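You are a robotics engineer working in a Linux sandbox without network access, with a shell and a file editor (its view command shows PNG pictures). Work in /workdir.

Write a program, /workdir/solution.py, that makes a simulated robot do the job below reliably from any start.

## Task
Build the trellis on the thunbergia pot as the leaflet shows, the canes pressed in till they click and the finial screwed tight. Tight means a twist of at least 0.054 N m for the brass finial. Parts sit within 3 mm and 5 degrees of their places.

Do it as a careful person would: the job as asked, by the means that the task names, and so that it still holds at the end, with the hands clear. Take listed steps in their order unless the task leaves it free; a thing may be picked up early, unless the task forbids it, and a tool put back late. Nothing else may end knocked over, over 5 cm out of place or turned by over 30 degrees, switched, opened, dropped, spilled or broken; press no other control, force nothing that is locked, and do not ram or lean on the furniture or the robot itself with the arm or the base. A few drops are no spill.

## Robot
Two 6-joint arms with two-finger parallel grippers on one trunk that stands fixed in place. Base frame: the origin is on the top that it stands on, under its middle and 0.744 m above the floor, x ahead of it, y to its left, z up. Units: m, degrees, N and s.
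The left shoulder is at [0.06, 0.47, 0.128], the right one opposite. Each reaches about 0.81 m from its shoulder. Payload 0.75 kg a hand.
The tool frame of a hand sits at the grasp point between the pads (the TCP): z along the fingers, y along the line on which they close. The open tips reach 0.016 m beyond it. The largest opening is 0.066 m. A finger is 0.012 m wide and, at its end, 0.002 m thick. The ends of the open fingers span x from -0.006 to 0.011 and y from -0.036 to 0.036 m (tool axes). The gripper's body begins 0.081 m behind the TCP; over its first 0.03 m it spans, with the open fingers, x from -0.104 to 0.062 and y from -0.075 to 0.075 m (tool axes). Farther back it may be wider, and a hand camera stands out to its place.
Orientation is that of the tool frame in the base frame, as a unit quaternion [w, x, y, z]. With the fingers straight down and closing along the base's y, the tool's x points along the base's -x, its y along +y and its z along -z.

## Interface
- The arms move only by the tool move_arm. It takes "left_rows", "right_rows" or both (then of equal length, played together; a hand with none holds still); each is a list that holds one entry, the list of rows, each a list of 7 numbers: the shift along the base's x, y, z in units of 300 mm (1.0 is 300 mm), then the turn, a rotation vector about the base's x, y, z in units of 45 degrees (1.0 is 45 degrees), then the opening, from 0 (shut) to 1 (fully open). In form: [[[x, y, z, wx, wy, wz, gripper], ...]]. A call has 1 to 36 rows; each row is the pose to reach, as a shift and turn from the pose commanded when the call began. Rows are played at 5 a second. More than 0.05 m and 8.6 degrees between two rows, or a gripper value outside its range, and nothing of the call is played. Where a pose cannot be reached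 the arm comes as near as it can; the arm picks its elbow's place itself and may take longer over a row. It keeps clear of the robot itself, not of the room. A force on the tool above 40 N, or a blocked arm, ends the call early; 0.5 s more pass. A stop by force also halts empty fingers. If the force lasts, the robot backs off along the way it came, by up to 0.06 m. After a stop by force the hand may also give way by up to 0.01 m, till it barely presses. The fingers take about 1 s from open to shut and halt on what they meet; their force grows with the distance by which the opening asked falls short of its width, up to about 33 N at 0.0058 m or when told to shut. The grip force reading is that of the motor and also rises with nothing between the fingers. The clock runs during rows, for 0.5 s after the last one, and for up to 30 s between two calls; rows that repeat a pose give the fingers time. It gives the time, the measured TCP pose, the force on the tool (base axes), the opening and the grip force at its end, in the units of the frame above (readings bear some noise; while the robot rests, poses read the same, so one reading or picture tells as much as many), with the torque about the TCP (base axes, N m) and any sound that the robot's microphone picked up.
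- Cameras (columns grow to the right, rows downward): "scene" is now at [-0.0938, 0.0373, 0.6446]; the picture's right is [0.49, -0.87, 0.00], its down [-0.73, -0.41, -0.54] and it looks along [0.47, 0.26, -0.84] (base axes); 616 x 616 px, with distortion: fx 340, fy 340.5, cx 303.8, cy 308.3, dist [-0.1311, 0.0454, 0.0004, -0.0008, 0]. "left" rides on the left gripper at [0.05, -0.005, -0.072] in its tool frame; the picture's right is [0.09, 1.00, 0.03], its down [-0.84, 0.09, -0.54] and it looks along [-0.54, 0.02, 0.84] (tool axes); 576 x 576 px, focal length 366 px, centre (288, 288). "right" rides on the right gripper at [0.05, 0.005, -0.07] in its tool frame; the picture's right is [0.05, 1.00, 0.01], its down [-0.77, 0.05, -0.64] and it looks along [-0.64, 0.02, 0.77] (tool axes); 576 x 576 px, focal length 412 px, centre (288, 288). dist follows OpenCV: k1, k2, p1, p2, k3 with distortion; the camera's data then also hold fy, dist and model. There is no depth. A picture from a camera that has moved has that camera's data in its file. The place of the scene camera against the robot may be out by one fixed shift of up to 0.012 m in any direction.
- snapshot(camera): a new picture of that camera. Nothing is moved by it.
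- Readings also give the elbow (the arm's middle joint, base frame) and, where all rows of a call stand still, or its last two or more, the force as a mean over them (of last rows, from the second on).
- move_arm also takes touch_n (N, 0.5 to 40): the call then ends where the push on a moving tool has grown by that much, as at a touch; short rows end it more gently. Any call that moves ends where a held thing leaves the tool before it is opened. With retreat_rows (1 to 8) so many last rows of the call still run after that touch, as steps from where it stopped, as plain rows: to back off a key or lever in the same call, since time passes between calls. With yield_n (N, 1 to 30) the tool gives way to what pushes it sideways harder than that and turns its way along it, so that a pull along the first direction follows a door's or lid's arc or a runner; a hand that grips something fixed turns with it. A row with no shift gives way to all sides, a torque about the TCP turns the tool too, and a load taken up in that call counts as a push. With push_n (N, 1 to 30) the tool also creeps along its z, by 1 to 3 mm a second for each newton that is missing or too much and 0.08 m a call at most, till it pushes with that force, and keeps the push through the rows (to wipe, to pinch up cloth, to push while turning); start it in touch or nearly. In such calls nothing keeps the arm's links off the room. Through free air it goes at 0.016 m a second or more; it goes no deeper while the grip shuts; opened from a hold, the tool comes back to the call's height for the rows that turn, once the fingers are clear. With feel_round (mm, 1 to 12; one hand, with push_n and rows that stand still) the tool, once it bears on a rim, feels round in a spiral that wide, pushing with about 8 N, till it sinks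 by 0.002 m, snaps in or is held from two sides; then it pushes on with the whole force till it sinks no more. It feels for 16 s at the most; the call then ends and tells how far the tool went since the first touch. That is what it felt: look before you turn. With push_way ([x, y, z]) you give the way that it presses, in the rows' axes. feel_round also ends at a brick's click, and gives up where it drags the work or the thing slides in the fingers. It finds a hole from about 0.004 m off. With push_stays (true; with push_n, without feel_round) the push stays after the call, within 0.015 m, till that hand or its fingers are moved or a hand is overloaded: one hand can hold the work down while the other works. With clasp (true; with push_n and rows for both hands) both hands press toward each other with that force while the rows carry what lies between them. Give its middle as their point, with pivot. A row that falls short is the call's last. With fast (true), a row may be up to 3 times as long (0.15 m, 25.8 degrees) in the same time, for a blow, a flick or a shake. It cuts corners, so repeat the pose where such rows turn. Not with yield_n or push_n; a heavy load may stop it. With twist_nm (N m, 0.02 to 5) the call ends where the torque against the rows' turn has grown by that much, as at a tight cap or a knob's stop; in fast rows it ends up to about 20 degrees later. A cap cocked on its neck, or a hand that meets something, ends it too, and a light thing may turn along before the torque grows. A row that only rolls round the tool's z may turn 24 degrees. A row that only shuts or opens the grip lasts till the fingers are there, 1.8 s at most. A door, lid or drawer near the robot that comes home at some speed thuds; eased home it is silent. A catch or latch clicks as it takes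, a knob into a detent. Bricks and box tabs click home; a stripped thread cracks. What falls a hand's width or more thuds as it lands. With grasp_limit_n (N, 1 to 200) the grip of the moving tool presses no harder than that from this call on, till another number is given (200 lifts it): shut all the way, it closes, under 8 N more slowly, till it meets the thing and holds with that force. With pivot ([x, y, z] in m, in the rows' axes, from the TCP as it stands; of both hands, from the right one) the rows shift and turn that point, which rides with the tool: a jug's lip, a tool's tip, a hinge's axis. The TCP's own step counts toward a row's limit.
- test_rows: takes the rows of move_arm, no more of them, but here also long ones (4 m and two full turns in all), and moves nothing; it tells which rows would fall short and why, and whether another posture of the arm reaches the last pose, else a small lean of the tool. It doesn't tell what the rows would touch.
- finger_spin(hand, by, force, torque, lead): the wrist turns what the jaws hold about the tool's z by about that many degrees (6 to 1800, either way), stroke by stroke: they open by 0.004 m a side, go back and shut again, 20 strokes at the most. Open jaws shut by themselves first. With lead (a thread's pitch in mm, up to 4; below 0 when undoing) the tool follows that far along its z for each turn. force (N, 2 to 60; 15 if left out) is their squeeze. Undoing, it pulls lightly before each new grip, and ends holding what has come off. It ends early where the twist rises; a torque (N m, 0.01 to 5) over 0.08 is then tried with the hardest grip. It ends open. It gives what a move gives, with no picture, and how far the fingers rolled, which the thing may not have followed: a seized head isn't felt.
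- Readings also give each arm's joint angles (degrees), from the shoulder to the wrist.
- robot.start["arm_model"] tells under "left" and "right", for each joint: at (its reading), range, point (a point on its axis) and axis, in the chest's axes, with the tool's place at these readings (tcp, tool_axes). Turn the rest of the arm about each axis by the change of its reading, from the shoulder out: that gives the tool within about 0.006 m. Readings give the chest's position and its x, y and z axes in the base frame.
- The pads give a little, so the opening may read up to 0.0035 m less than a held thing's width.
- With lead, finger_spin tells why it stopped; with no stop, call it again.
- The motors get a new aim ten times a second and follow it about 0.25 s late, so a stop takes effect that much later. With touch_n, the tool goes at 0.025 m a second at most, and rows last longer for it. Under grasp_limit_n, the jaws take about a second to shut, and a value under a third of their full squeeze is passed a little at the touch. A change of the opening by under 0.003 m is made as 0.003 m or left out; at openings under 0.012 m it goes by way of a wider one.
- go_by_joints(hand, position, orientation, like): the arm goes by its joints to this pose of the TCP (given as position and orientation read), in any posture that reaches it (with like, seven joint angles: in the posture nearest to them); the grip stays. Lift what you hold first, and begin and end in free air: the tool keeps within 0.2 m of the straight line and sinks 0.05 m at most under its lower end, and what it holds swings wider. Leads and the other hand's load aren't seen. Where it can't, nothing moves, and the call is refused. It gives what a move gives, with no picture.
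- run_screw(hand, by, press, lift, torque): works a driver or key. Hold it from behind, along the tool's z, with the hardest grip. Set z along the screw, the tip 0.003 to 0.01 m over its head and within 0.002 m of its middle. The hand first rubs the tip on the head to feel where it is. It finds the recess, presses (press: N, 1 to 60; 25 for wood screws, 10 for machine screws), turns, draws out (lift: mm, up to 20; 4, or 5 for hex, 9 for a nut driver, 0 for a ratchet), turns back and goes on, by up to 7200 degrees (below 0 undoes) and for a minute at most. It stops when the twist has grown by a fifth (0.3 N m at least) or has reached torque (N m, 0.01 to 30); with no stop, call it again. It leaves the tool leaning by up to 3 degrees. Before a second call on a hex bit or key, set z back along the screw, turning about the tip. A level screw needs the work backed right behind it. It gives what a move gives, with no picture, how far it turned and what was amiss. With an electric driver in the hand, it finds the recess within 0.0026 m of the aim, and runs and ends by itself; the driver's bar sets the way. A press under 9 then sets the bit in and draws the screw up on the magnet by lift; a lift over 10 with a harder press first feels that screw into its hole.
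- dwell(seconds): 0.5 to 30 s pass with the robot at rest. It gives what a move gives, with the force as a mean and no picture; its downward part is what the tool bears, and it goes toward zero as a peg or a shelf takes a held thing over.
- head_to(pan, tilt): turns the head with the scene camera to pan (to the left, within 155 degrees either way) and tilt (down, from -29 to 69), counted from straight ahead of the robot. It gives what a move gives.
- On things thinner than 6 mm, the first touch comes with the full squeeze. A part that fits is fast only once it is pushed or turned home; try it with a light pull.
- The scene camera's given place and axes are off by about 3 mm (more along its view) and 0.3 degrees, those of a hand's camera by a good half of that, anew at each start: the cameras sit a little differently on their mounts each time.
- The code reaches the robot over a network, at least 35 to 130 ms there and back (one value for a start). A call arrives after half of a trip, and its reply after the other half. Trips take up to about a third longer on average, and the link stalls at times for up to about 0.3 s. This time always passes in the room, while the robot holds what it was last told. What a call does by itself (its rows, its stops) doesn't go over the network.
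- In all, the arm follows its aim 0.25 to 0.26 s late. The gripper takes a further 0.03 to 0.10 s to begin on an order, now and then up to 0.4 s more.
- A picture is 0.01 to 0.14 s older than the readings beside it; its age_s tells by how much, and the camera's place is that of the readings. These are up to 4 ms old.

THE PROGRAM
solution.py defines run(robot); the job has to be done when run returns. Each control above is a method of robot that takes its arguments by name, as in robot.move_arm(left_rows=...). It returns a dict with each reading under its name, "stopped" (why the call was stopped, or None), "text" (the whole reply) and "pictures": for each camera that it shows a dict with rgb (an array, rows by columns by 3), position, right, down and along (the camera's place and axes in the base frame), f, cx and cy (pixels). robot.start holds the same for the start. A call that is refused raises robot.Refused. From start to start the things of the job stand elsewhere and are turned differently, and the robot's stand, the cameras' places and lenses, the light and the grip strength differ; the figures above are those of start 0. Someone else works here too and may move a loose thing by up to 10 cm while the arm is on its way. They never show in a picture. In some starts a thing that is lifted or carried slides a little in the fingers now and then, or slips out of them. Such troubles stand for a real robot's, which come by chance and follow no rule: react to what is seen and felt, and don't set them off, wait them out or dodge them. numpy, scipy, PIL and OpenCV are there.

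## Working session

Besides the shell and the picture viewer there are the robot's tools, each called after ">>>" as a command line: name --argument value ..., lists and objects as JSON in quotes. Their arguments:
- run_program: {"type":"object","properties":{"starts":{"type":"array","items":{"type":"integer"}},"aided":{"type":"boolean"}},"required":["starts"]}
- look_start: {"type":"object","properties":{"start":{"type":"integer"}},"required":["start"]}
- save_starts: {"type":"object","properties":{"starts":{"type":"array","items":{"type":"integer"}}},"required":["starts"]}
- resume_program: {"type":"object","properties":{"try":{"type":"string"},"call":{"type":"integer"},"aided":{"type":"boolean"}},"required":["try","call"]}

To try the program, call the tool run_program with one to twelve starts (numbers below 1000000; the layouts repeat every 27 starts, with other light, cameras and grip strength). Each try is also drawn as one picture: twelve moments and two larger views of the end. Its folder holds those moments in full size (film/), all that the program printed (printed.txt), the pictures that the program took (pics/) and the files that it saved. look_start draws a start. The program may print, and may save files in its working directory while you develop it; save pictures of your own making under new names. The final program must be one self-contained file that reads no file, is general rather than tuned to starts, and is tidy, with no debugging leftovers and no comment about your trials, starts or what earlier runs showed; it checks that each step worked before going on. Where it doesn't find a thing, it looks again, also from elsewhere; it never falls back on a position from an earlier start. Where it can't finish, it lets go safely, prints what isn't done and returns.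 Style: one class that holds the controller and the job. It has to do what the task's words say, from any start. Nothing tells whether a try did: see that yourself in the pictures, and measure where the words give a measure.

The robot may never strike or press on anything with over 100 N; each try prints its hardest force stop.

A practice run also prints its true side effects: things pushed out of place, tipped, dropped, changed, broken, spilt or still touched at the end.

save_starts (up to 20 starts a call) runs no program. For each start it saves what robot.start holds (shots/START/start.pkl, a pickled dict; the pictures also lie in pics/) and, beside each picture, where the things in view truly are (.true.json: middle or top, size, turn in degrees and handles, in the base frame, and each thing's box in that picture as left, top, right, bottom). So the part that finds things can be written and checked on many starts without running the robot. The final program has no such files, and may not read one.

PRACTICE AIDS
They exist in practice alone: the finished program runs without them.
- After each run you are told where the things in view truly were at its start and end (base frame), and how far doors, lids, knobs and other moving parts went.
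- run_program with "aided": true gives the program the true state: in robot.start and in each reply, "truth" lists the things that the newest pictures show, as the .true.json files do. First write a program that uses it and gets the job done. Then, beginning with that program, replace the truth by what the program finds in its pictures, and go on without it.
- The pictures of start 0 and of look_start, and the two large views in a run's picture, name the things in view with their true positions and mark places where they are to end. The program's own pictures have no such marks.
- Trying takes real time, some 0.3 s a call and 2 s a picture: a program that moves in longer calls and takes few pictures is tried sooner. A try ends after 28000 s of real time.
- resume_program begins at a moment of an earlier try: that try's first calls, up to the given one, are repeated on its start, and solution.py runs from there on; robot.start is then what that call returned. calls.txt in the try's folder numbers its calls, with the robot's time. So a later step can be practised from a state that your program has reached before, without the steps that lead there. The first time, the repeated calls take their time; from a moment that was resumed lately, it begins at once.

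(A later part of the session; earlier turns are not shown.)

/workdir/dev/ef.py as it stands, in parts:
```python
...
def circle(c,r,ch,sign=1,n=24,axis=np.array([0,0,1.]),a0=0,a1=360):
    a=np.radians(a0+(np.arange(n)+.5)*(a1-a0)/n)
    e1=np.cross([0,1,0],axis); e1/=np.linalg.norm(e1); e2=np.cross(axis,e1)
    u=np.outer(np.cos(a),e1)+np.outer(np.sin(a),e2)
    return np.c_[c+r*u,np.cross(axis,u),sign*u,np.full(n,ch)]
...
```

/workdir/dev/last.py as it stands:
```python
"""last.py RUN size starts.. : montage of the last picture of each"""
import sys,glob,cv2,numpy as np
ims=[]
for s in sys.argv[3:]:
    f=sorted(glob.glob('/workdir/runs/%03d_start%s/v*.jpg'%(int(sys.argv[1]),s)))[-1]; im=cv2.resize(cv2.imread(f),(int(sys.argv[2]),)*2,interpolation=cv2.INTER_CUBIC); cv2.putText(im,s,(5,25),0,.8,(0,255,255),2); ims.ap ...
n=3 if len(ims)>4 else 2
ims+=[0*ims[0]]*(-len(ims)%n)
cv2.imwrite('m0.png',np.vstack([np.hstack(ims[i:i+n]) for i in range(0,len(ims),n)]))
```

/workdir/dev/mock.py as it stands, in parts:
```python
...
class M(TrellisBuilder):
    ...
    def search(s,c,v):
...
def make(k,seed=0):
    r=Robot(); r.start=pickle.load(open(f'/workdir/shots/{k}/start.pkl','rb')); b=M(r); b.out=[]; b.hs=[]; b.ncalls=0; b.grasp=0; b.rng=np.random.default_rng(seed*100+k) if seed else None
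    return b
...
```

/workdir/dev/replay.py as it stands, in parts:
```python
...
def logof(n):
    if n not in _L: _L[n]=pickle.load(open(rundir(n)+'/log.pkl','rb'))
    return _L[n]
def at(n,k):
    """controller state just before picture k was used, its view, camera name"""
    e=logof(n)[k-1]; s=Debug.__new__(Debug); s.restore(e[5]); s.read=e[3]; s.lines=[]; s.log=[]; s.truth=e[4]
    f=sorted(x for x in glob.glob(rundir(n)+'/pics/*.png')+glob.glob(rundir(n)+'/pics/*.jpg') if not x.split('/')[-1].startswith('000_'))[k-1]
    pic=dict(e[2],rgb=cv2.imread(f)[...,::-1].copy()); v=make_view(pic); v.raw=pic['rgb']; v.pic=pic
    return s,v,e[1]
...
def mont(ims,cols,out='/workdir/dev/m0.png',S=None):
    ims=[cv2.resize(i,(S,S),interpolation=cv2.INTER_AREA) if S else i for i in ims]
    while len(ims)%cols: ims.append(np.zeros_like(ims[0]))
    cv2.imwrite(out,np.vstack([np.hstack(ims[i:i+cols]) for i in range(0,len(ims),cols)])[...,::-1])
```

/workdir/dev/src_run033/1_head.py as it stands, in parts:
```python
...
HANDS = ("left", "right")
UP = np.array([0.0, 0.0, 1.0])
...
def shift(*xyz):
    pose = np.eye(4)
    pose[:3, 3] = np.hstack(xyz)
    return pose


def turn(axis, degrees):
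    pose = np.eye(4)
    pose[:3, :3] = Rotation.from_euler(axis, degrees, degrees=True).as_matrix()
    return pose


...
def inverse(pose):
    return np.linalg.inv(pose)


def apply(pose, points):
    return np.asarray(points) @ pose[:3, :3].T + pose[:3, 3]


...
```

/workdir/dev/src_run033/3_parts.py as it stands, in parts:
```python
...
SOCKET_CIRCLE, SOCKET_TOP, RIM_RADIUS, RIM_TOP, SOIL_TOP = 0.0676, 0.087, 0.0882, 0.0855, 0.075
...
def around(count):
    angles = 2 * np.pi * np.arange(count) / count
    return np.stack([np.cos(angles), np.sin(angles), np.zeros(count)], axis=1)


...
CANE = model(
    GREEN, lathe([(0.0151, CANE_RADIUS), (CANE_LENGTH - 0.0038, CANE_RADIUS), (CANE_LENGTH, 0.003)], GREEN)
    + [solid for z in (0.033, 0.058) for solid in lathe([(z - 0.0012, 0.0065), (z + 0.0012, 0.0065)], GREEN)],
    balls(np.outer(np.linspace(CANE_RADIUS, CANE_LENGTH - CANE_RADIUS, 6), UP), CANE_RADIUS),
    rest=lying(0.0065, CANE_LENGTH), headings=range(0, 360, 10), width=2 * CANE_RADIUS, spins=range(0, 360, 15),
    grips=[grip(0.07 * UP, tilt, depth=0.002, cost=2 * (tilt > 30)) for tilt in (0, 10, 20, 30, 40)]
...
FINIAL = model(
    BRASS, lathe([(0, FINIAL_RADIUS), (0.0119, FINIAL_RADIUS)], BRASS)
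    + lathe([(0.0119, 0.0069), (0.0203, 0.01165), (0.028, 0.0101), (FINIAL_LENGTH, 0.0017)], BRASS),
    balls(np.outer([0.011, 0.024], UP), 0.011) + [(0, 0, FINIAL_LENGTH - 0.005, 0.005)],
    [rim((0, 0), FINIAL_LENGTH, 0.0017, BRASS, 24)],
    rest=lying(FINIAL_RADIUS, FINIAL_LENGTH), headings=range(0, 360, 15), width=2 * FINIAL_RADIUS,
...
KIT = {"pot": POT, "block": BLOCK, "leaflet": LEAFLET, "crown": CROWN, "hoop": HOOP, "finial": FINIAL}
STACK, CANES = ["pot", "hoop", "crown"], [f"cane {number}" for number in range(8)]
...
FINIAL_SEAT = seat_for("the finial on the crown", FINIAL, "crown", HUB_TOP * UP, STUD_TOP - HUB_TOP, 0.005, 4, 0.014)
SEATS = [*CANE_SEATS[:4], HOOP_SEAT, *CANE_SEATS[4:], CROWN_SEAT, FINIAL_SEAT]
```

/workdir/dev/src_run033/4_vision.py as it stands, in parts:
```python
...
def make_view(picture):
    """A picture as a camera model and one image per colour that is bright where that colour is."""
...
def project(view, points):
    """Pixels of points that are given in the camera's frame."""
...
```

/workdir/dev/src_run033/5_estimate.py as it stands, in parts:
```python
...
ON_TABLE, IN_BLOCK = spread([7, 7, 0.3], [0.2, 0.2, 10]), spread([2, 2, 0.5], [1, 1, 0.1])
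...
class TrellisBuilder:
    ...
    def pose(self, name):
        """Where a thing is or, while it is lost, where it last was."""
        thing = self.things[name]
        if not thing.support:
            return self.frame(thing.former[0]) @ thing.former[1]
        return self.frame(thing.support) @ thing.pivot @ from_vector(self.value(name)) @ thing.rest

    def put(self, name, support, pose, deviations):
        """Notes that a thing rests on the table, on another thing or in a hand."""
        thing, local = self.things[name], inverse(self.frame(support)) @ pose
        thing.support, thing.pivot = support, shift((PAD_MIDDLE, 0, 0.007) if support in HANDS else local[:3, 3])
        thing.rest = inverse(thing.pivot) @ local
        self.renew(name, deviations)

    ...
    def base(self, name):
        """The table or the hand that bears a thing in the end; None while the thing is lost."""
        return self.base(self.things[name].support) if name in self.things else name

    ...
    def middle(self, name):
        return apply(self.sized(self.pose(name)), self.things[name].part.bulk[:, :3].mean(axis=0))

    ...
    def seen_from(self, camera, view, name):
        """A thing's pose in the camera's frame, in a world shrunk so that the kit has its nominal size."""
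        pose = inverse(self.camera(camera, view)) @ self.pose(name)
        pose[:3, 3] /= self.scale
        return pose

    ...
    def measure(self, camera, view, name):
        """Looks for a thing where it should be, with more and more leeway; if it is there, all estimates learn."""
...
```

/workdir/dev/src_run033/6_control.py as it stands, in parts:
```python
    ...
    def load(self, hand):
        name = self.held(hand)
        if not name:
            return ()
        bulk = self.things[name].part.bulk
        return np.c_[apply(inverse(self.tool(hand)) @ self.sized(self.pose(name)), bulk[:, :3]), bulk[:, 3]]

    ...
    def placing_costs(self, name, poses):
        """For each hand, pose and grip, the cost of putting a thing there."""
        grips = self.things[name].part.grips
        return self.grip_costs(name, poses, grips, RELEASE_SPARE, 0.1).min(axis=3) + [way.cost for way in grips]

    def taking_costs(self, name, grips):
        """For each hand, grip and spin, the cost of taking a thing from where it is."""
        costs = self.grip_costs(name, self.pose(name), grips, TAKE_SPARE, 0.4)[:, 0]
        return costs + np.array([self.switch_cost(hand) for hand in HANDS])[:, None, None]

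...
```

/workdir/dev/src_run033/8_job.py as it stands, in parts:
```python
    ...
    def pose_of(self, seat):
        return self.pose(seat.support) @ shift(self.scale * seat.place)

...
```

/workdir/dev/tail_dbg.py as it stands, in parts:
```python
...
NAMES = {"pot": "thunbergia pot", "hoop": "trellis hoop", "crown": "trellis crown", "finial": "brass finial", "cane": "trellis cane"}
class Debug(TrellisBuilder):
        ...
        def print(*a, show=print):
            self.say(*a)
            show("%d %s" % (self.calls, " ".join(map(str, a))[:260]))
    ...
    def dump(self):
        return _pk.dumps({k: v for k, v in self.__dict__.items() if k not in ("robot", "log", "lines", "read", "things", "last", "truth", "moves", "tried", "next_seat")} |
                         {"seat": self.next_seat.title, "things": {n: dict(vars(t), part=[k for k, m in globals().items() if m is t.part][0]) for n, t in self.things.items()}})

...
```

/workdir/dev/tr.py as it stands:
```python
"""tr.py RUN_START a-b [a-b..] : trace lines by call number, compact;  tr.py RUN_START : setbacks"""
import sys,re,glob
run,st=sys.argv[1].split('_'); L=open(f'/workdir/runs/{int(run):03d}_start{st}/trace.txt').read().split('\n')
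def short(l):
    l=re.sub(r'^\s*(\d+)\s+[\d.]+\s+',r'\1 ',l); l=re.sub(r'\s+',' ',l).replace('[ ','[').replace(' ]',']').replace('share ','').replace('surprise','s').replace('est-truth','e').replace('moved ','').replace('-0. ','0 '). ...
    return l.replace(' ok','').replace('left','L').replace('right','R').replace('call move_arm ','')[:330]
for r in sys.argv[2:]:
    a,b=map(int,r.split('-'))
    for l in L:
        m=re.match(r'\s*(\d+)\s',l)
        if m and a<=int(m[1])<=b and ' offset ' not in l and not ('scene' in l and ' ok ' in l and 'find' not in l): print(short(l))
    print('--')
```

View /workdir/dev/m0.png

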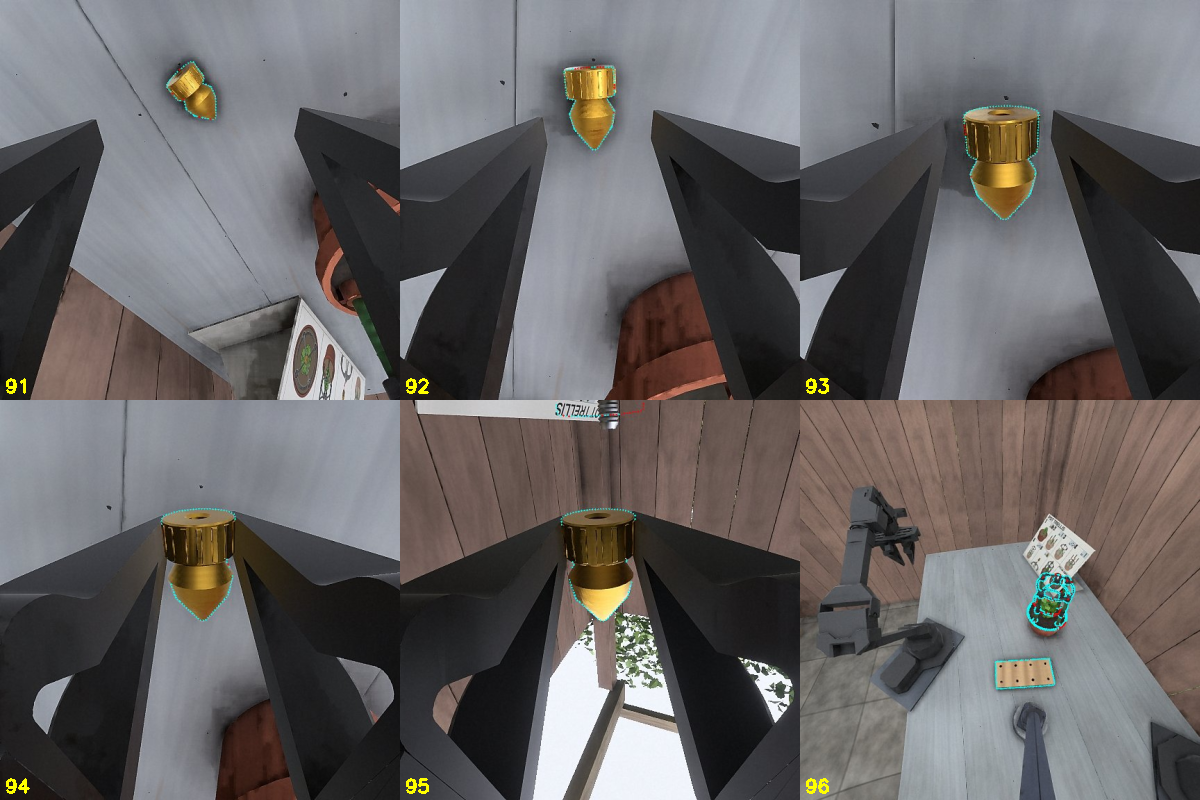

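```bash
cd /workdir/dev && cat > t56.py <<'E'
from replay import *
import os
for h in HANDS:
    out=[]
    for s in sorted(map(int,os.listdir('../shots'))):
        st=pickle.load(open(f'../shots/{s}/start.pkl','rb'))
        p=st['pictures'][h]; T=shift(st[h+'_position']); T[:3,:3]=Rotation.from_quat(np.roll(st[h+'_orientation'],-1)).as_matrix()
        C=shift(p['position']); C[:3,:3]=np.array([p['right'],p['down'],p['along']]).T; M=inverse(T)@C
        ray=M[:3,:3]@[0,-p['cy']/p['f'],1]; x=M[0,3]+ray[0]/ray[2]*(0.008-M[2,3])
        out.append((x*1e3,p['f'],np.degrees(np.arctan2(-M[0,2],M[2,2])),*M[:3,3]*1e3))
    out=np.array(out); print(h,len(out),'\n',np.percentile(out,[0,10,50,90,100],axis=0))
E
python3 t56.py; python3 tr.py 33_34 385-425 | cut -c1-220 | head -50
```

```text
left 47 
 [[ 37.84 343.6   30.14  43.19  -8.86 -75.68]
 [ 44.25 352.7   31.34  45.2   -7.12 -75.14]
 [ 51.2  383.4   34.94  49.83  -2.21 -71.93]
 [ 57.99 427.24  38.93  53.56   2.46 -69.35]
 [ 63.49 432.9   40.03  55.74   3.35 -68.82]]
right 47 
 [[ 39.2  350.1   30.15  43.52  -1.84 -76.07]
 [ 44.12 356.34  31.56  47.31  -0.56 -75.59]
 [ 52.76 385.6   34.36  51.07   4.78 -72.59]
 [ 62.05 422.84  39.02  55.54   8.39 -70.46]
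 [ 65.87 432.8   39.87  56.85  10.06 -69.93]]
385 v084 R finial 0.84/0.93 n 82 s 1 [1.9 -0.4 -0.2 -0.3 -3.8 -0.1] | e [5.6 0.4 -0.2] lean 3.2/1
385 v084 R hoop FAIL 0.00/0.00/0.00 n 0 s 0 [0 0 0 0 0 0] | e [1.5 -0.7 -2] lean 0.1/0
385 v084 R crown 0.83/0.84/0.84 n 216 s 5 [1.8 -1 0.4 0.1 0.4 0.1] | e [2.8 -0.7 -1.6] lean 0.4/0
387 settle [1.3 0.4 -1.9] [1 -0.7 -0.1]
388 v085 R finial 0.89/0.91 n 76 s 3 [0.3 0 0.6 0 -0.1 0.2] | e [4.4 -0.3 -0.7] lean 0.5/5
388 v085 R hoop FAIL 0.00/0.00/0.00 n 0 s 0 [0 0 0 0 0 0] | e [2.4 -0.3 -1.9] lean 0.2/0
388 v085 R crown 0.87/0.87 n 330 s 2 [0.5 -0.1 0.3 0.1 0 -0] | e [3.1 -0.6 -1.6] lean 0.4/0
392 settle [-0.4 0.2 2.4] [-0.6 1.1 -1.5] [0.7 -0.4 -0.7] [0 -0.5 0.3]
394 {'push_n': 4} | F [0.7, 5.8, 6.3]
396 v086 R hoop FAIL 0.00/0.00/0.00 n 0 s 0 [0 0 0 0 0 -0] | e [2.5 -0.1 -1.8] lean 0.2/0
396 v086 R crown 0.85/0.86 n 467 s 1 [0.3 -0.4 0.1 0 0.1 0.1] | e [3.1 0.5 -1.6] lean 0.4/0
396 v086 R finial 0.92 n 80 s 0 [0.1 0 0.3 0 0 0.1] | e [3.7 0.8 -1.2] lean 1.6/3
399 settle [-1.3 -0.6 -3.6] [0 -0.9 3.1] [0.1 0.3 -2.7]
400 v087 R finial 0.92 n 77 s 1 [-0.3 0 -0.2 -0.1 0.2 0.2] | e [3.6 0.1 -1] lean 1.3/3
400 v087 R hoop FAIL 0.00/0.00/0.00 n 0 s 0 [0 0 0 0 0 -0] | e [2.6 -0.1 -1.8] lean 0.2/0
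400 v087 R crown 0.87/0.86 n 401 s 0 [-1.2 0.5 0.1 0 0 0.1] | e [2 0.1 -1.5] lean 0.4/0
400 Setback with the finial on the crown: the finial didn't go in
400 RECOVER
401 settle [-0.3 -0.3 2.6]
403 STEP the finial on the crown
404 v089 R finial 0.92 n 80 s 3 [0.3 0 -0.4 -0.1 0.9 0.2] | e [2 1.3 -4.6] lean 53.4/56
404 travel R [260 32 317] tilt 57 q [53 15 70 50 67 -67]
406 v090 R finial 0.94 n 82 s 1 [-0.4 0 -0.1 0 -0.2 0.2] | e [1.7 2.2 -0.7] lean 0.7/5
406 v090 R hoop FAIL 0.00/0.00/0.00 n 0 s 0 [0 0 0 0 0 -0] | e [2 0.4 -1.5] lean 0.5/0
406 v090 R crown 0.85/0.85/0.84 n 223 s 1 [0 0.3 0 -0.2 -0.1 0.2] | e [1.3 0.5 -1.5] lean 0.4/0
407 settle [-1.2 0.7 0.7]
408 v091 R finial 0.94 n 80 s 1 [-0.1 0 -0.1 0 -0.3 0.1] | e [1.4 0.9 -1.4] lean 0.7/4
408 v091 R hoop FAIL 0.00/0.00/0.00 n 0 s 0 [0 0 0 0 0 0] | e [1.9 0.6 -1.6] lean 0.5/0
408 v091 R crown 0.86/0.86/0.87 n 312 s 1 [0 0 0 0.1 0 -0.1] | e [1.3 0.5 -1.5] lean 0.4/0
411 settle [-0.8 0.8 -0.2] [0.8 0.3 -0.5] [0 -0.8 0.1]
413 {'push_n': 4} | F [0.5, 0.8, 5.4]
415 v092 R hoop FAIL 0.00/0.00/0.00 n 0 s 0 [0 0 0 0 0 0] | e [1 1.6 -1.6] lean 0.5/0
415 v092 R crown 0.82/0.82/0.83 n 475 s 1 [0.4 -0.6 -0.2 0 0 -0.1] | e [0.4 1.5 -1.5] lean 0.4/0
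415 v092 R finial 0.92 n 79 s 6 [-0.8 0 0 -0.2 -1.5 -0.2] | e [0.9 1.7 -0.6] lean 2.1/0
416 opening 30.5 -> 31.2 0.0
418 settle [0.7 2.2 -12] [-0.7 -1.1 -1.2]
419 v093 R hoop FAIL 0.00/0.00/0.00 n 0 s 0 [0 0 0 0 0 -0] | e [1 1.6 -1.6] lean 0.5/0
419 v093 R crown 0.78/0.78/0.79 n 290 s 1 [0.4 -0.9 -0.1 0 0 -0] | e [0.6 1.3 -1.5] lean 0.4/0
419 v093 R finial 0.91 n 94 s 2 [0.6 1 0.1 0.9 -0.9 0.1] | e [0.7 1.8 -0.9] lean 1.5/0
419 travel L [228 46 340] tilt 30 q [80 16 51 -29 103 64]
423 v094 L finial 0.92 n 124 s 4 [-0.5 -2.9 -0.1 -1.4 0.6 0.6] | e [1.8 0.1 -0.9] lean 0.3/0
424 settle [-0.1 0.9 0.3]
--
```

```bash
cd /workdir/dev && python3 tr.py 33_43 338-372 | cut -c1-200 | head -36; python3 tr.py 33_47 352-400 | cut -c1-330 | head -40
```

```text
338 settle [-0.2 -0.9 0] [0.7 -0.3 0.1] [-0.1 0.6 0.1]
340 {'push_n': 12} | F [3.4, -7.0, 14.2]
342 v078 L pot 0.95 n 126 s 0 [-0.5 -0.9 0.3 -0.2 0 0.1] | e [6.9 3.6 -1.2] lean 0.1/0
342 v078 L hoop 0.72/0.86 n 173 s 3 [0.2 -0.1 1.4 -1.4 -1.3 -0.2] | e [6.9 3.1 -4.1] lean 1.7/2
342 v078 L crown 0.92 n 507 s 1 [0.2 -0.2 0.1 -0.4 -0.3 -0.1] | e [7.6 2.1 -3.3] lean 1.3/2
343 opening 30.1 -> 30.5 0.7
344 settle [1.4 -2.1 -5.4]
345 v079 L pot 0.72/0.73/0.72 n 44 s 1 [0.3 -1.8 0.2 -0.2 -0.1 -0.1] | e [6.9 3.4 -1.1] lean 0.1/0
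345 v079 L hoop 0.75/0.75/0.75 n 144 s 3 [0.3 0.3 -1.2 0.3 0.5 -0.1] | e [7.3 3 -3] lean 1.2/0
345 v079 L crown 0.93 n 499 s 2 [0.9 -1.1 0.1 1.2 0.7 0.2] | e [7.6 3.1 -2.1] lean 0.3/0
345 STEP the finial on the crown
345 travel L [25 114 119] tilt 0 q [95 3 107 2 72 39]
347 v080 L find finial table merit 0.85 n 50 [15 91 5] | e [6.4 0.6 -0.6] lean 90.0/90
347 Setback with the finial on the crown: no hand gets at the finial
347 RECOVER
348 opening 66.0 -> 66.0 0.0
349 settle [0.5 1 -6.3]
352 STEP the finial on the crown
352 travel L [61 93 120] tilt 0 q [90 7 102 2 73 -87]
355 v082 L find finial table merit 0.80 n 52 [15 91 6] | e [5.4 1.4 -0.2] lean 90.1/90
355 travel L [22 104 64] tilt 12 q [97 3 119 -2 48 108]
358 v083 L finial 0.85/0.88 n 71 s 2 [-0.4 -1.9 0.6 -1.9 0.1 -0] | e [6 0.5 -0.1] lean 90.1/90
359 settle [-1.1 -0.6 0.2]
361 v084 L finial 0.94 n 117 s 2 [-0.7 -0.1 -0.4 0.2 0.1 -0] | e [5.8 0.5 0] lean 90.1/90
362 settle [-0.7 0.1 -0.4]
363 opening 0.0 -> 21.4 33.3
364 settle [1.1 0.6 0.6]
365 v085 L finial 0.93 n 85 s 1 [-0.8 0.1 -0.3 -0.1 0.9 -0] | e [6.8 0.4 0.3] lean 90.7/90
365 travel L [88 250 55] tilt 0 q [83 -15 141 1 56 86]
367 settle [1.1 1.2 2]
368 {'push_n': 4} | F [-0.2, 3.4, 14.1]
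370 opening 30.7 -> 31.4 0.1
371 settle [1.6 -0.3 2.1]
371 travel L [80 244 120] tilt 0 q [85 -21 132 2 71 103]
--
352 v075 L crown 0.88/0.88 n 531 s 1 [0.5 0.3 -0.4 -0.1 0 -0.3] | e [-0.8 -1 -1.6] lean 0.3/0
352 travel L [353 89 322] tilt 20 q [55 14 55 -6 90 10]
355 v076 L crown 0.87/0.89 n 528 s 1 [-0.3 -0.1 0.1 -0.1 0.2 -0] | e [-1.8 -3.9 -2.7] lean 0.8/1
355 v076 L pot 0.91 n 88 s 0 [-0.5 0.2 0 0 0 -0.2] | e [-0.6 -2.2 -2] lean 0.3/0
355 v076 L hoop 0.93 n 239 s 5 [0.5 -0.7 -0.1 0.2 0.1 0] | e [-0.7 -2.6 -3.4] lean 0.5/0
357 settle [0.7 1.3 0.8] [-0.9 0 -0.5]
358 v077 L crown 0.89/0.89 n 530 s 1 [0.1 0.1 0.3 0 0 -0] | e [-1.5 -2.6 -2.2] lean 0.5/0
358 v077 L pot 0.93 n 93 s 1 [-0.2 0.4 0 0 0 -0] | e [-0.3 -2.3 -1.7] lean 0.3/0
358 v077 L hoop 0.95 n 254 s 2 [0.2 -0.2 0.1 0 0.1 0] | e [-0.6 -2.7 -3.3] lean 0.5/0
361 settle [0.2 1 0.5] [-0.2 -2.1 0.8] [0.7 -0.3 -0.6]
363 {'push_n': 12} | F [2.7, -5.5, 13.1]
365 v078 L pot 0.92 n 94 s 0 [-0.1 0.2 0 0 0 -0] | e [-0.2 -2.4 -1.7] lean 0.3/0
365 v078 L hoop 0.81/0.93 n 279 s 1 [0.4 0.3 2 -0.7 -0.4 0] | e [-0.7 -3.4 -3.4] lean 1.0/2
365 v078 L crown 0.88/0.89 n 522 s 3 [-0.3 -0.1 -0.1 -0.4 0.7 0.1] | e [-1.6 -3 -2.7] lean 1.8/2
366 opening 31.0 -> 30.7 0.3
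367 settle [1.6 -1.2 -4.4]
368 v079 L pot 0.91 n 90 s 1 [-0.9 0.7 0 0.1 0.1 0.1] | e [-0.3 -2.3 -1.7] lean 0.3/0
368 v079 L hoop 0.92 n 179 s 2 [-0.1 0.4 -0.9 0.6 0.2 -0] | e [-0.8 -3.1 -3.3] lean 0.6/0
368 v079 L crown 0.90 n 551 s 0 [0 0.2 0.3 0.4 0.3 -0] | e [-1.6 -3.1 -2.2] lean 0.4/0
368 STEP the finial on the crown
368 travel L [-86 127 94] tilt 30 q [128 2 121 -39 51 90]
371 v080 L find finial table merit 0.87 n 60 [-36 80 7] | e [-1.4 -1.1 -1.4] lean 90.1/90
371 travel L [-45 93 65] tilt 19 q [112 5 119 -19 41 7]
373 v081 L finial 0.87/0.95 n 87 s 3 [2 1.3 0.9 -1 0.9 0] | e [-0.8 -2.9 -1.5] lean 90.1/90
374 settle [-0.3 0.5 -0.4]
375 {} | L hand out of reach, approached as far as the arm can: row 5 (row 5: the arm would meet the robot's body; short by 0.006 m and 0.0 degrees) F [0.4, 3.2, 1.2]
375 Setback with the finial on the crown: the L arm fell short of its aim
375 RECOVER
376 opening 44.6 -> 44.6 0.0
377 settle [0.8 -0.9 -3.4]
380 STEP the finial on the crown
380 travel L [-102 114 93] tilt 30 q [130 9 111 -37 61 103]
383 v083 L find finial table merit 0.88 n 58 [-37 80 7] | e [-2.1 -1.2 -1.5] lean 90.2/90
383 travel L [-28 101 63] tilt 25 q [101 0 128 11 28 155]
385 v084 L finial 0.88/0.84/0.90 n 76 s 1 [0.6 1.6 0.2 0 0.1 0] | e [-0.9 -2 -1.7] lean 90.2/90
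387 settle [-0.5 0.9 -4.8] [-0.4 -0.4 2.8]
389 v085 L finial 0.91 n 116 s 5 [1.5 0.2 0.3 0.2 0.2 -0.1] | e [-0.7 -2.4 -2.3] lean 90.2/90
390 settle [-0.5 -0.5 -0.1]
391 opening 0.0 -> 22.1 30.8
392 settle [0.2 1.2 -0.1]
```

```bash
cd /workdir/dev && cat exp15.py; ls -d ../runs/030*; grep -h "slipped\|Side\|side" ../runs/0{25,26,27,28,29,31,32,33}*/printed.txt | sed 's/^[0-9]* *//' | cut -c1-110 | sort | uniq -c | sort -rn | head -20; cat mock.py
```

```text
def experiment(b):
    rng = np.random.default_rng(int(1e6 * b.read["left_position"][0]))
    b.search("scene", make_view(b.robot.start["pictures"]["scene"]))
    b.survey()
    for k, name in enumerate(["finial"] + list(rng.permutation(CANES)) + ["crown", "hoop"]):
        place = {"finial": HOOP_SEAT.place + CROWN_SEAT.place + FINIAL_SEAT.place, "crown": HOOP_SEAT.place + CROWN_SEAT.place, "hoop": HOOP_SEAT.place}.get(name)
        if place is None:
            place = CANE_SEATS[k - 1].place + (k > 4) * HOOP_SEAT.place
        seat = SimpleNamespace(support="pot", place=place)
        try:
            hand = b.fetch(name, seat)
            _, tools, costs = b.carrying_costs(hand, b.pose_of(seat))
            b.drop_in = int(rng.integers(2, 21))
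            b.travel(hand, shift(0.04 * UP) @ tools[0, b.best(hand, tools[0], costs[0])])
            b.drop_in = 0
            b.set_opening(hand, 0.0)
        except RuntimeError as e:
            b.say(e)
        b.drop_in = None
        try:
            b.rise(b.working, 0.04)
        except RuntimeError as e:
            b.say(e)
        b.park(b.working)
        b.call("dwell", seconds=8)
        b.look("scene")
        b.say("DROPPED", name, b.n)
../runs/030_start1
../runs/030_start11
../runs/030_start14
../runs/030_start17
../runs/030_start22
../runs/030_start5
      4 Setback with the finial on the crown: the finial slipped out of the left hand
      3 Setback with the finial on the crown: the finial slipped out of the right hand
      1 Setback with the third cane in the hoop: the cane 4 slipped out of the left hand
      1 Setback with the second cane in the hoop: the cane 7 slipped out of the left hand
      1 Setback with the first cane in the pot: the cane 4 slipped out of the left hand
      1 Setback with the crown on the canes: the crown slipped out of the left hand
"""kinematic mock: plans the whole job on a layout with perfect knowledge"""
import sys,pickle,json,time
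from lib import *
np.set_printoptions(suppress=True,precision=2,linewidth=200)
class Robot:
    class Refused(Exception): pass
class M(TrellisBuilder):
    def call(s,control,**a):
        s.read=dict(s.read,text='',stopped=None); s.ncalls+=1
        return s.read
    def set_tool(s,hand,q):
        t=forward(hand,q)[0][0]; s.read=dict(s.read); s.read[hand+'_position']=t[:3,3]; s.read[hand+'_orientation']=np.roll(Rotation.from_matrix(t[:3,:3]).as_quat(),1)
    def follow(s,hand,w,*a,**k):
        s.read['stopped']=None
        if 'twist_nm' in k: s.read['stopped']='torque'; s.put('finial','crown',s.pose_of(FINIAL_SEAT),np.zeros(6)); return
        if len(w): s.set_tool(hand,w[-1])
        if s.opening[hand]>0: s.read[hand+'_opening']=s.opening[hand]
    def route(s,hand,goal):
        w=super().route(hand,goal); path=np.vstack([between(hand,a,b,.015) for a,b in zip([s.joints(hand),*w],w)])
        r=s.room(hand,path,s.posts(),max(s.opening[hand],s.read[hand+'_opening']),s.load(hand))
        if r.min()<0.003 and r.argmin()>0: s.out.append('[ROUTE %.0f at %d/%d]'%(r.min()*1e3,r.argmin(),len(r)))
        z=forward(hand,path)[0][:,2,3]; s.hs.append((z.max()-max(z[0],z[-1]),bool(s.held(hand)),z.max()))
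        return w
    def set_opening(s,hand,o,*a,**k): s.opening[hand]=o; s.read[hand+'_opening']=max(o,s.grasp); s.grasp=0
    def shut_on(s,h,name,*a): s.grasp=s.scale*s.things[name].part.width; super().shut_on(h,name,*a)
    def reach_for(s,h,name,tool):
        super().reach_for(h,name,tool); a=inverse(tool)[:3,2]
        s.out.append('%s%s:%s%.0f(%.1f)'%(name[:2],'%.0f'%np.degrees(np.arctan2(a[0],-a[2])) if name=='finial' else '',h[0].upper(),180-lean(s.tool(h)),s.rate(h,s.tool(h)[None],s.posts(name),s.opening[h])[0]))
    def push(s,hand,force,*a,**k):
        n=s.held(hand)
        s.out.append(('>%.0f(%.1f)'%(180-lean(s.tool(hand)),s.rate(hand,s.tool(hand)[None],s.posts(),s.read[hand+'_opening']+.008)[0])) if n else 'p%s%.0f'%(hand[0].upper(),180-lean(s.tool(hand))))
        s.clicked|=not n
    def look(s,c): return None
    def stroke(s,h,arc,most):
        if most>1: s.out.append('arc%d'%(12*len(arc)-12))
        s.put('finial','crown',s.pose_of(FINIAL_SEAT),np.zeros(6)); return [0. if most>1 else 1.]
    def measure(s,c,v,n): return True if v is None else super().measure(c,v,n)
    def observe(s,*a): pass
    def search(s,c,v):
        if v is None: return
        super().search(c,v)
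        if not s.base('leaflet'): s.put('leaflet','table',shift(.54,.37,s.table),np.zeros(6))
        if s.rng:
            for n in ('pot','block','crown','hoop','finial'):
                for _ in range(20 if s.rng.random()<.4 else 0):
                    a=s.rng.random()*6.28; d=shift(np.array([np.cos(a),np.sin(a),0])*s.rng.uniform(.03,.1)); p=d@s.pose(n)
                    b=s.things[n].part.bulk; sup=s.things[n].support; s.things[n].support=None; po=s.posts()[1:]; s.things[n].support=sup
                    if (gaps(apply(s.sized(p),b[:,:3])*[1,1,0],po)-b[:,3]).min()>.01 and p[0,3]>-.1:
                        s.put(n,'table',p,ON_TABLE); s.extent=np.maximum(s.extent,FENCE_SIDES@s.middle(n)); s.out.append('moved-'+n); break
    def find(s,c,v,*a): return True if v is None else super().find(c,v,*a)
def make(k,seed=0):
    r=Robot(); r.start=pickle.load(open(f'/workdir/shots/{k}/start.pkl','rb')); b=M(r); b.out=[]; b.hs=[]; b.ncalls=0; b.grasp=0; b.rng=np.random.default_rng(seed*100+k) if seed else None
    return b
if __name__=='__main__':
  for k in eval(sys.argv[1]):
    b=make(k,int(sys.argv[2]) if sys.argv[2:] else 0); t0=time.process_time()
    import io,contextlib; o=io.StringIO()
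    with contextlib.redirect_stdout(o): b.build()
    b.out+=sorted({l[-50:] for l in o.getvalue().split('\n') if l.startswith('Setb')})
    import re; print(k,re.sub(r'(?:ca|ho|cr):(.)\d+\([01]\..\)>\d+\([01]\..\) (p.\d+ )?',r'\1',' '.join(b.out).replace(' >','>')),'%.0fs'%(time.process_time()-t0),'over %.0f/%.0f'%(1e3*np.mean([h[0] for h in b.hs if h[1]]),1e3*max(h[0] for h in b.hs)),flush=True)
```

```bash
cd /workdir/dev && python3 last.py 30 500 1 5 11 14 17 22; cat > t57.py <<'E'
from replay import *
for s in (1,5,11,14,17,22):
    e=logof('30_%d'%s)[-1]; print(s,' '.join('%s%s/%s'%(t['name'].split()[-1][:2],tuple(np.round(np.array(t['centre'])*1e3).astype(int).tolist()),t['tilt']) for t in e[4] if t['name'] in NAMES.values()).replace(', ',','))
E
python3 t57.py
```

```text
1 
5 po(273,61,83)/0 ho(158,296,6)/0 cr(315,410,19)/148 ca(98,4,-3)/90 ca(75,-51,-3)/90 ca(285,-36,-3)/90 ca(284,-93,-3)/90 ca(100,196,-3)/90 ca(189,-200,40)/0 ca(181,-170,18)/90 ca(360,-182,7)/104 fi(416,-187,3)/90
11 po(310,172,83)/0 ho(300,449,10)/0 cr(550,256,26)/0 ca(138,90,42)/0 ca(175,47,42)/0 ca(213,5,42)/0 ca(250,-37,42)/0 ca(96,52,42)/0 ca(133,10,42)/0 ca(170,-32,42)/0 ca(208,-74,42)/0 fi(-108,81,6)/90
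14 po(272,108,83)/0 ho(270,103,93)/0 cr(351,363,24)/0 ca(214,-176,41)/0 ca(270,-160,41)/0 ca(326,-145,41)/0 ca(353,5,-2)/90 ca(230,-232,41)/0 ca(505,-484,-2)/90 ca(342,-201,41)/0 ca(341,-403,-2)/90 fi(342,-51,12)/0
17 po(254,194,87)/0 ho(269,462,12)/0 cr(290,-3,24)/148 ca(427,138,2)/90 ca(172,13,23)/90 ca(342,-7,2)/90 ca(293,181,72)/90 ca(219,120,2)/90 ca(189,206,110)/0 ca(249,100,11)/76 ca(285,47,2)/90 fi(134,70,29)/90
22 po(378,149,87)/0 ho(487,450,10)/0 cr(549,319,27)/0 ca(232,47,1)/90 ca(343,72,1)/90 ca(169,168,1)/90 ca(184,221,1)/90 ca(282,181,1)/90 ca(374,84,81)/74 ca(171,71,22)/90 ca(-9,116,1)/90 fi(332,105,78)/121
```

View /workdir/dev/m0.png

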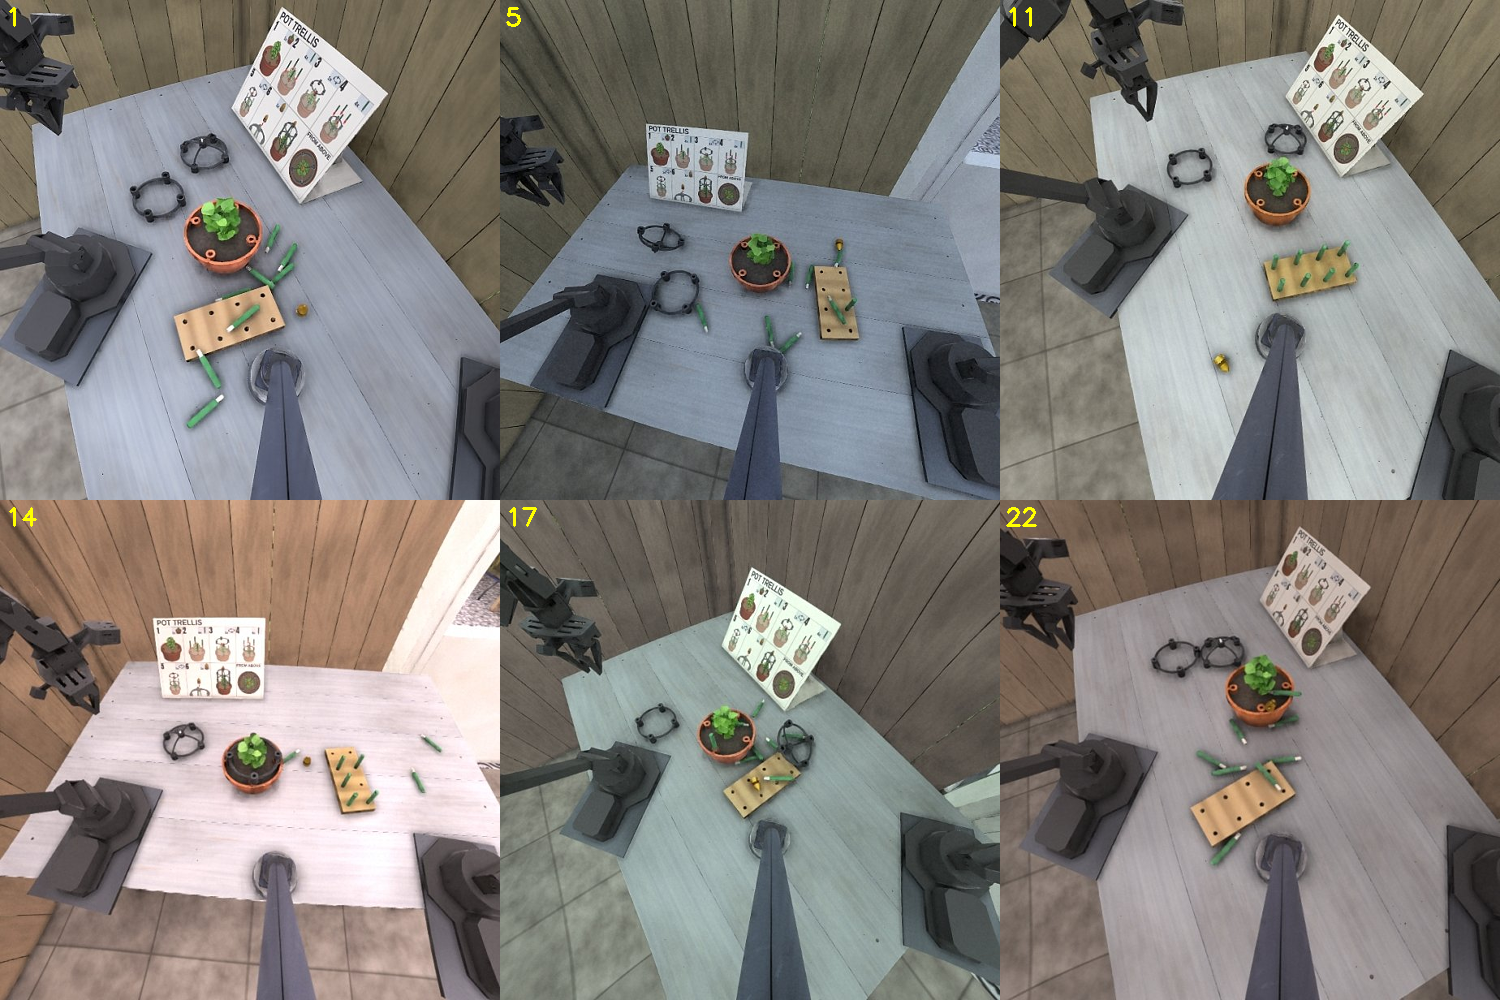

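```bash
cd /workdir/dev && cat > t58.py <<'E'
"""finial planning only, for many headings"""
from mock import *
def ready(k):
    b=make(k); b.search("scene", make_view(b.robot.start["pictures"]["scene"])); b.calibrated={'left'}; b.working='left'
    for seat,n in zip(SEATS,CANES[:4]+['hoop']+CANES[4:]+['crown']):
        b.put(n,seat.support,b.pose_of(seat),np.zeros(6)); b.done[seat.title]=n
    b.robot=None
    return b
import os
if not os.path.exists('ready.pkl'):
    out={}
    for k in range(27):
        b=ready(k); d=dict(vars(b)); d['things']={n:dict(vars(t),part=None) for n,t in b.things.items()}; out[k]=d
    pickle.dump(out,open('ready.pkl','wb'))
R=pickle.load(open('ready.pkl','rb'))
def load(k):
    import copy
    b=make(k); d=copy.deepcopy(R[k]); d.pop('robot'); b.__dict__.update(d); b.things={n:SimpleNamespace(**dict(t,part=KIT.get(n,CANE))) for n,t in d['things'].items()}; return b
if __name__=='__main__':
  below=np.array([inverse(w.tool)[0,2]<-0.5 for w in FINIAL.grips])
  for k in range(27):
    b=load(k)
    if not b.base('finial'): print(k,'nofinial'); continue
    m=shift(b.middle('finial')); p=b.pose('finial'); on=b.placing_costs('finial',b.pose_of(FINIAL_SEAT))[:,0]; s=''
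    for a in range(0,360,15):
        b.put('finial','table',m@turn('z',a)@inverse(m)@p,ON_TABLE); t=b.taking_costs('finial',FINIAL.grips).min(axis=2); c=t+on
        s+='X' if np.isinf(t).all() else 'S' if np.isinf(c).all() else 'B' if np.isinf(c[:,~below]).all() else 'b' if c[:,below].min()<c[:,~below].min() else '.'
    print('%2d'%k,s,(m[:2,3]*1e3).round())
E
OMP_NUM_THREADS=1 python3 t58.py; python3 tr.py 33_47 393-429 | grep "travel\|finial" | cut -c1-150
```

```text
 0 SSSSSSSSSXXbbbBBB.XXXSSS [ 80. 316.]
 1 bbbbbb.bbbbbbbbbbbb.bbbb [146. -70.]
 2 SBBbb.bbbbbbSSSSSSSSSSSS [349. -15.]
 3 bbbbbbbbbbbbbbb...bb.bbb [ 141. -106.]
 4 bbbbbb..bbbbbbbbbb.bbbbb [  35. -143.]
 5 bb..bbbbbbbbbbBBbbbbbbbb [ 387. -177.]
 6 bbbbb......bbbbbbbbBBbbb [ 97. 296.]
 7 bbbbb..B..........b.bbbb [323. -92.]
 8 b.b..bbbbbb.bb.bbbb..... [115. -97.]
 9 bbbbbb.bbbbbbbbbbbb...bb [  68. -120.]
10 .bbbbBBBBSSSSSSSSSSBBBB. [357.  49.]
11 Bbb....bbbbb.bbbbbbbbbbb [-104.   87.]
12 bbb..bbbbbbbbbbBBbbbbbbb [ 205. -275.]
13 bbb...BB.......Bbbbbbbbb [-60.  85.]
14 bbbbbbbbbbbbbb..bbbbbbbb [132. -43.]
15 bb.....bbb.bbbbbbbbbbbbb [333.   8.]
16 .bbbb.bbbbbbbbb....bbbbb [ 26. 101.]
17 bbb..bbbbbbbbbbbb.bbbbbb [ 119. -119.]
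18 bbbbbb..bbbbbbbbb.....bb [181. -65.]
19 .bbbbbbbbbbBBbbbbbbbbbb. [ 420. -159.]
20 SSSSSSSSSSSXXXXXBBXXXXXX [-56.  57.]
21 bbbbbbbbbbb..bbbbbbbbbbb [ 16. 209.]
22 .BSbbbbbbbbbbbBS........ [248. 111.]
23 bbbbbbbb..bbbbbbbbbbbBbb [ 369. -212.]
24 BS..bbbbbbbb..bbbbbbbbbb [ 333. -102.]
25 bbbbbBbbbbbbbbbbb.bbb.bb [135. -67.]
26 bbbbbbbb..SS........bb.. [335.  90.]
393 v086 L finial 0.96 n 93 s 7 [2.3 -0.3 0.1 0.1 -2.5 -0.3] | e [-1.7 -2.2 -3.6] lean 87.5/90
393 travel L [450 420 60] tilt 22 q [-3 15 107 23 62 75]
399 travel L [444 374 120] tilt 0 q [15 10 98 -3 71 91]
401 v087 L find finial table merit 0.84 n 63 [450 420 6] | e [-0.4 -1.2 -1.7] lean 90.0/90
401 travel L [450 368 54] tilt 40 q [31 29 92 -36 84 -46]
404 v088 L finial 0.93 n 95 s 0 [0.3 0.2 -0.9 0 0 -0] | e [-0.2 -0.4 -1.8] lean 90.0/90
407 v089 L finial 0.95 n 116 s 2 [-0.4 0 0.7 -0.1 0 -0] | e [-0.2 -0.9 -1.7] lean 89.9/90
411 v090 L finial 0.97 n 86 s 1 [0.1 0.1 0.2 0.6 -0.4 -0.3] | e [0.1 -1.6 -0.9] lean 88.7/89
411 travel L [354 99 332] tilt 49 q [36 4 78 40 73 -61]
414 v091 L finial 0.91 n 80 s 3 [-0.1 -0.1 0.2 0 -1.2 -0.1] | e [-2 -5 -1.1] lean 0.4/2
416 v092 L finial 0.95 n 83 s 1 [0 0 0 0.1 -0.5 -0] | e [-1.4 -4.2 -1.4] lean 0.3/2
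424 v093 L finial 0.92 n 78 s 2 [0 -0.1 0.3 0.1 -0.8 -0.1] | e [-0.9 -4.2 -0.4] lean 1.3/2
429 v094 L finial 0.94 n 81 s 1 [0.1 0 -0.3 0.1 -0.6 0] | e [-1.6 -4 -0.5] lean 1.7/2
429 Setback with the finial on the crown: the finial didn't go in
```

```bash
cd /workdir/dev && cat > t59.py <<'E'
"""pot profile check on a side view"""
from replay import *
ims=[]
for run,k in (('33_51',90),('33_51',88)):
    b,v,c=at(run,k); b.measure(c,v,'pot'); P=b.seen_from(c,v,'pot'); im=v.raw.copy()
    for z,r in ((0,.066),(.02,.071),(.04,.076),(.058,.081),(.065,RIM_RADIUS),(RIM_TOP,RIM_RADIUS),(.075,.0822)):
        for p in project(v,apply(P,r*around(90)+z*UP)): cv2.circle(im,tuple(np.int32(p*16)),14,(0,255,255) if z!=.075 else (255,255,0),-1,shift=4)
    ims.append(im)
mont(ims,2)
E
python3 t59.py
```

```text
(no output)
```

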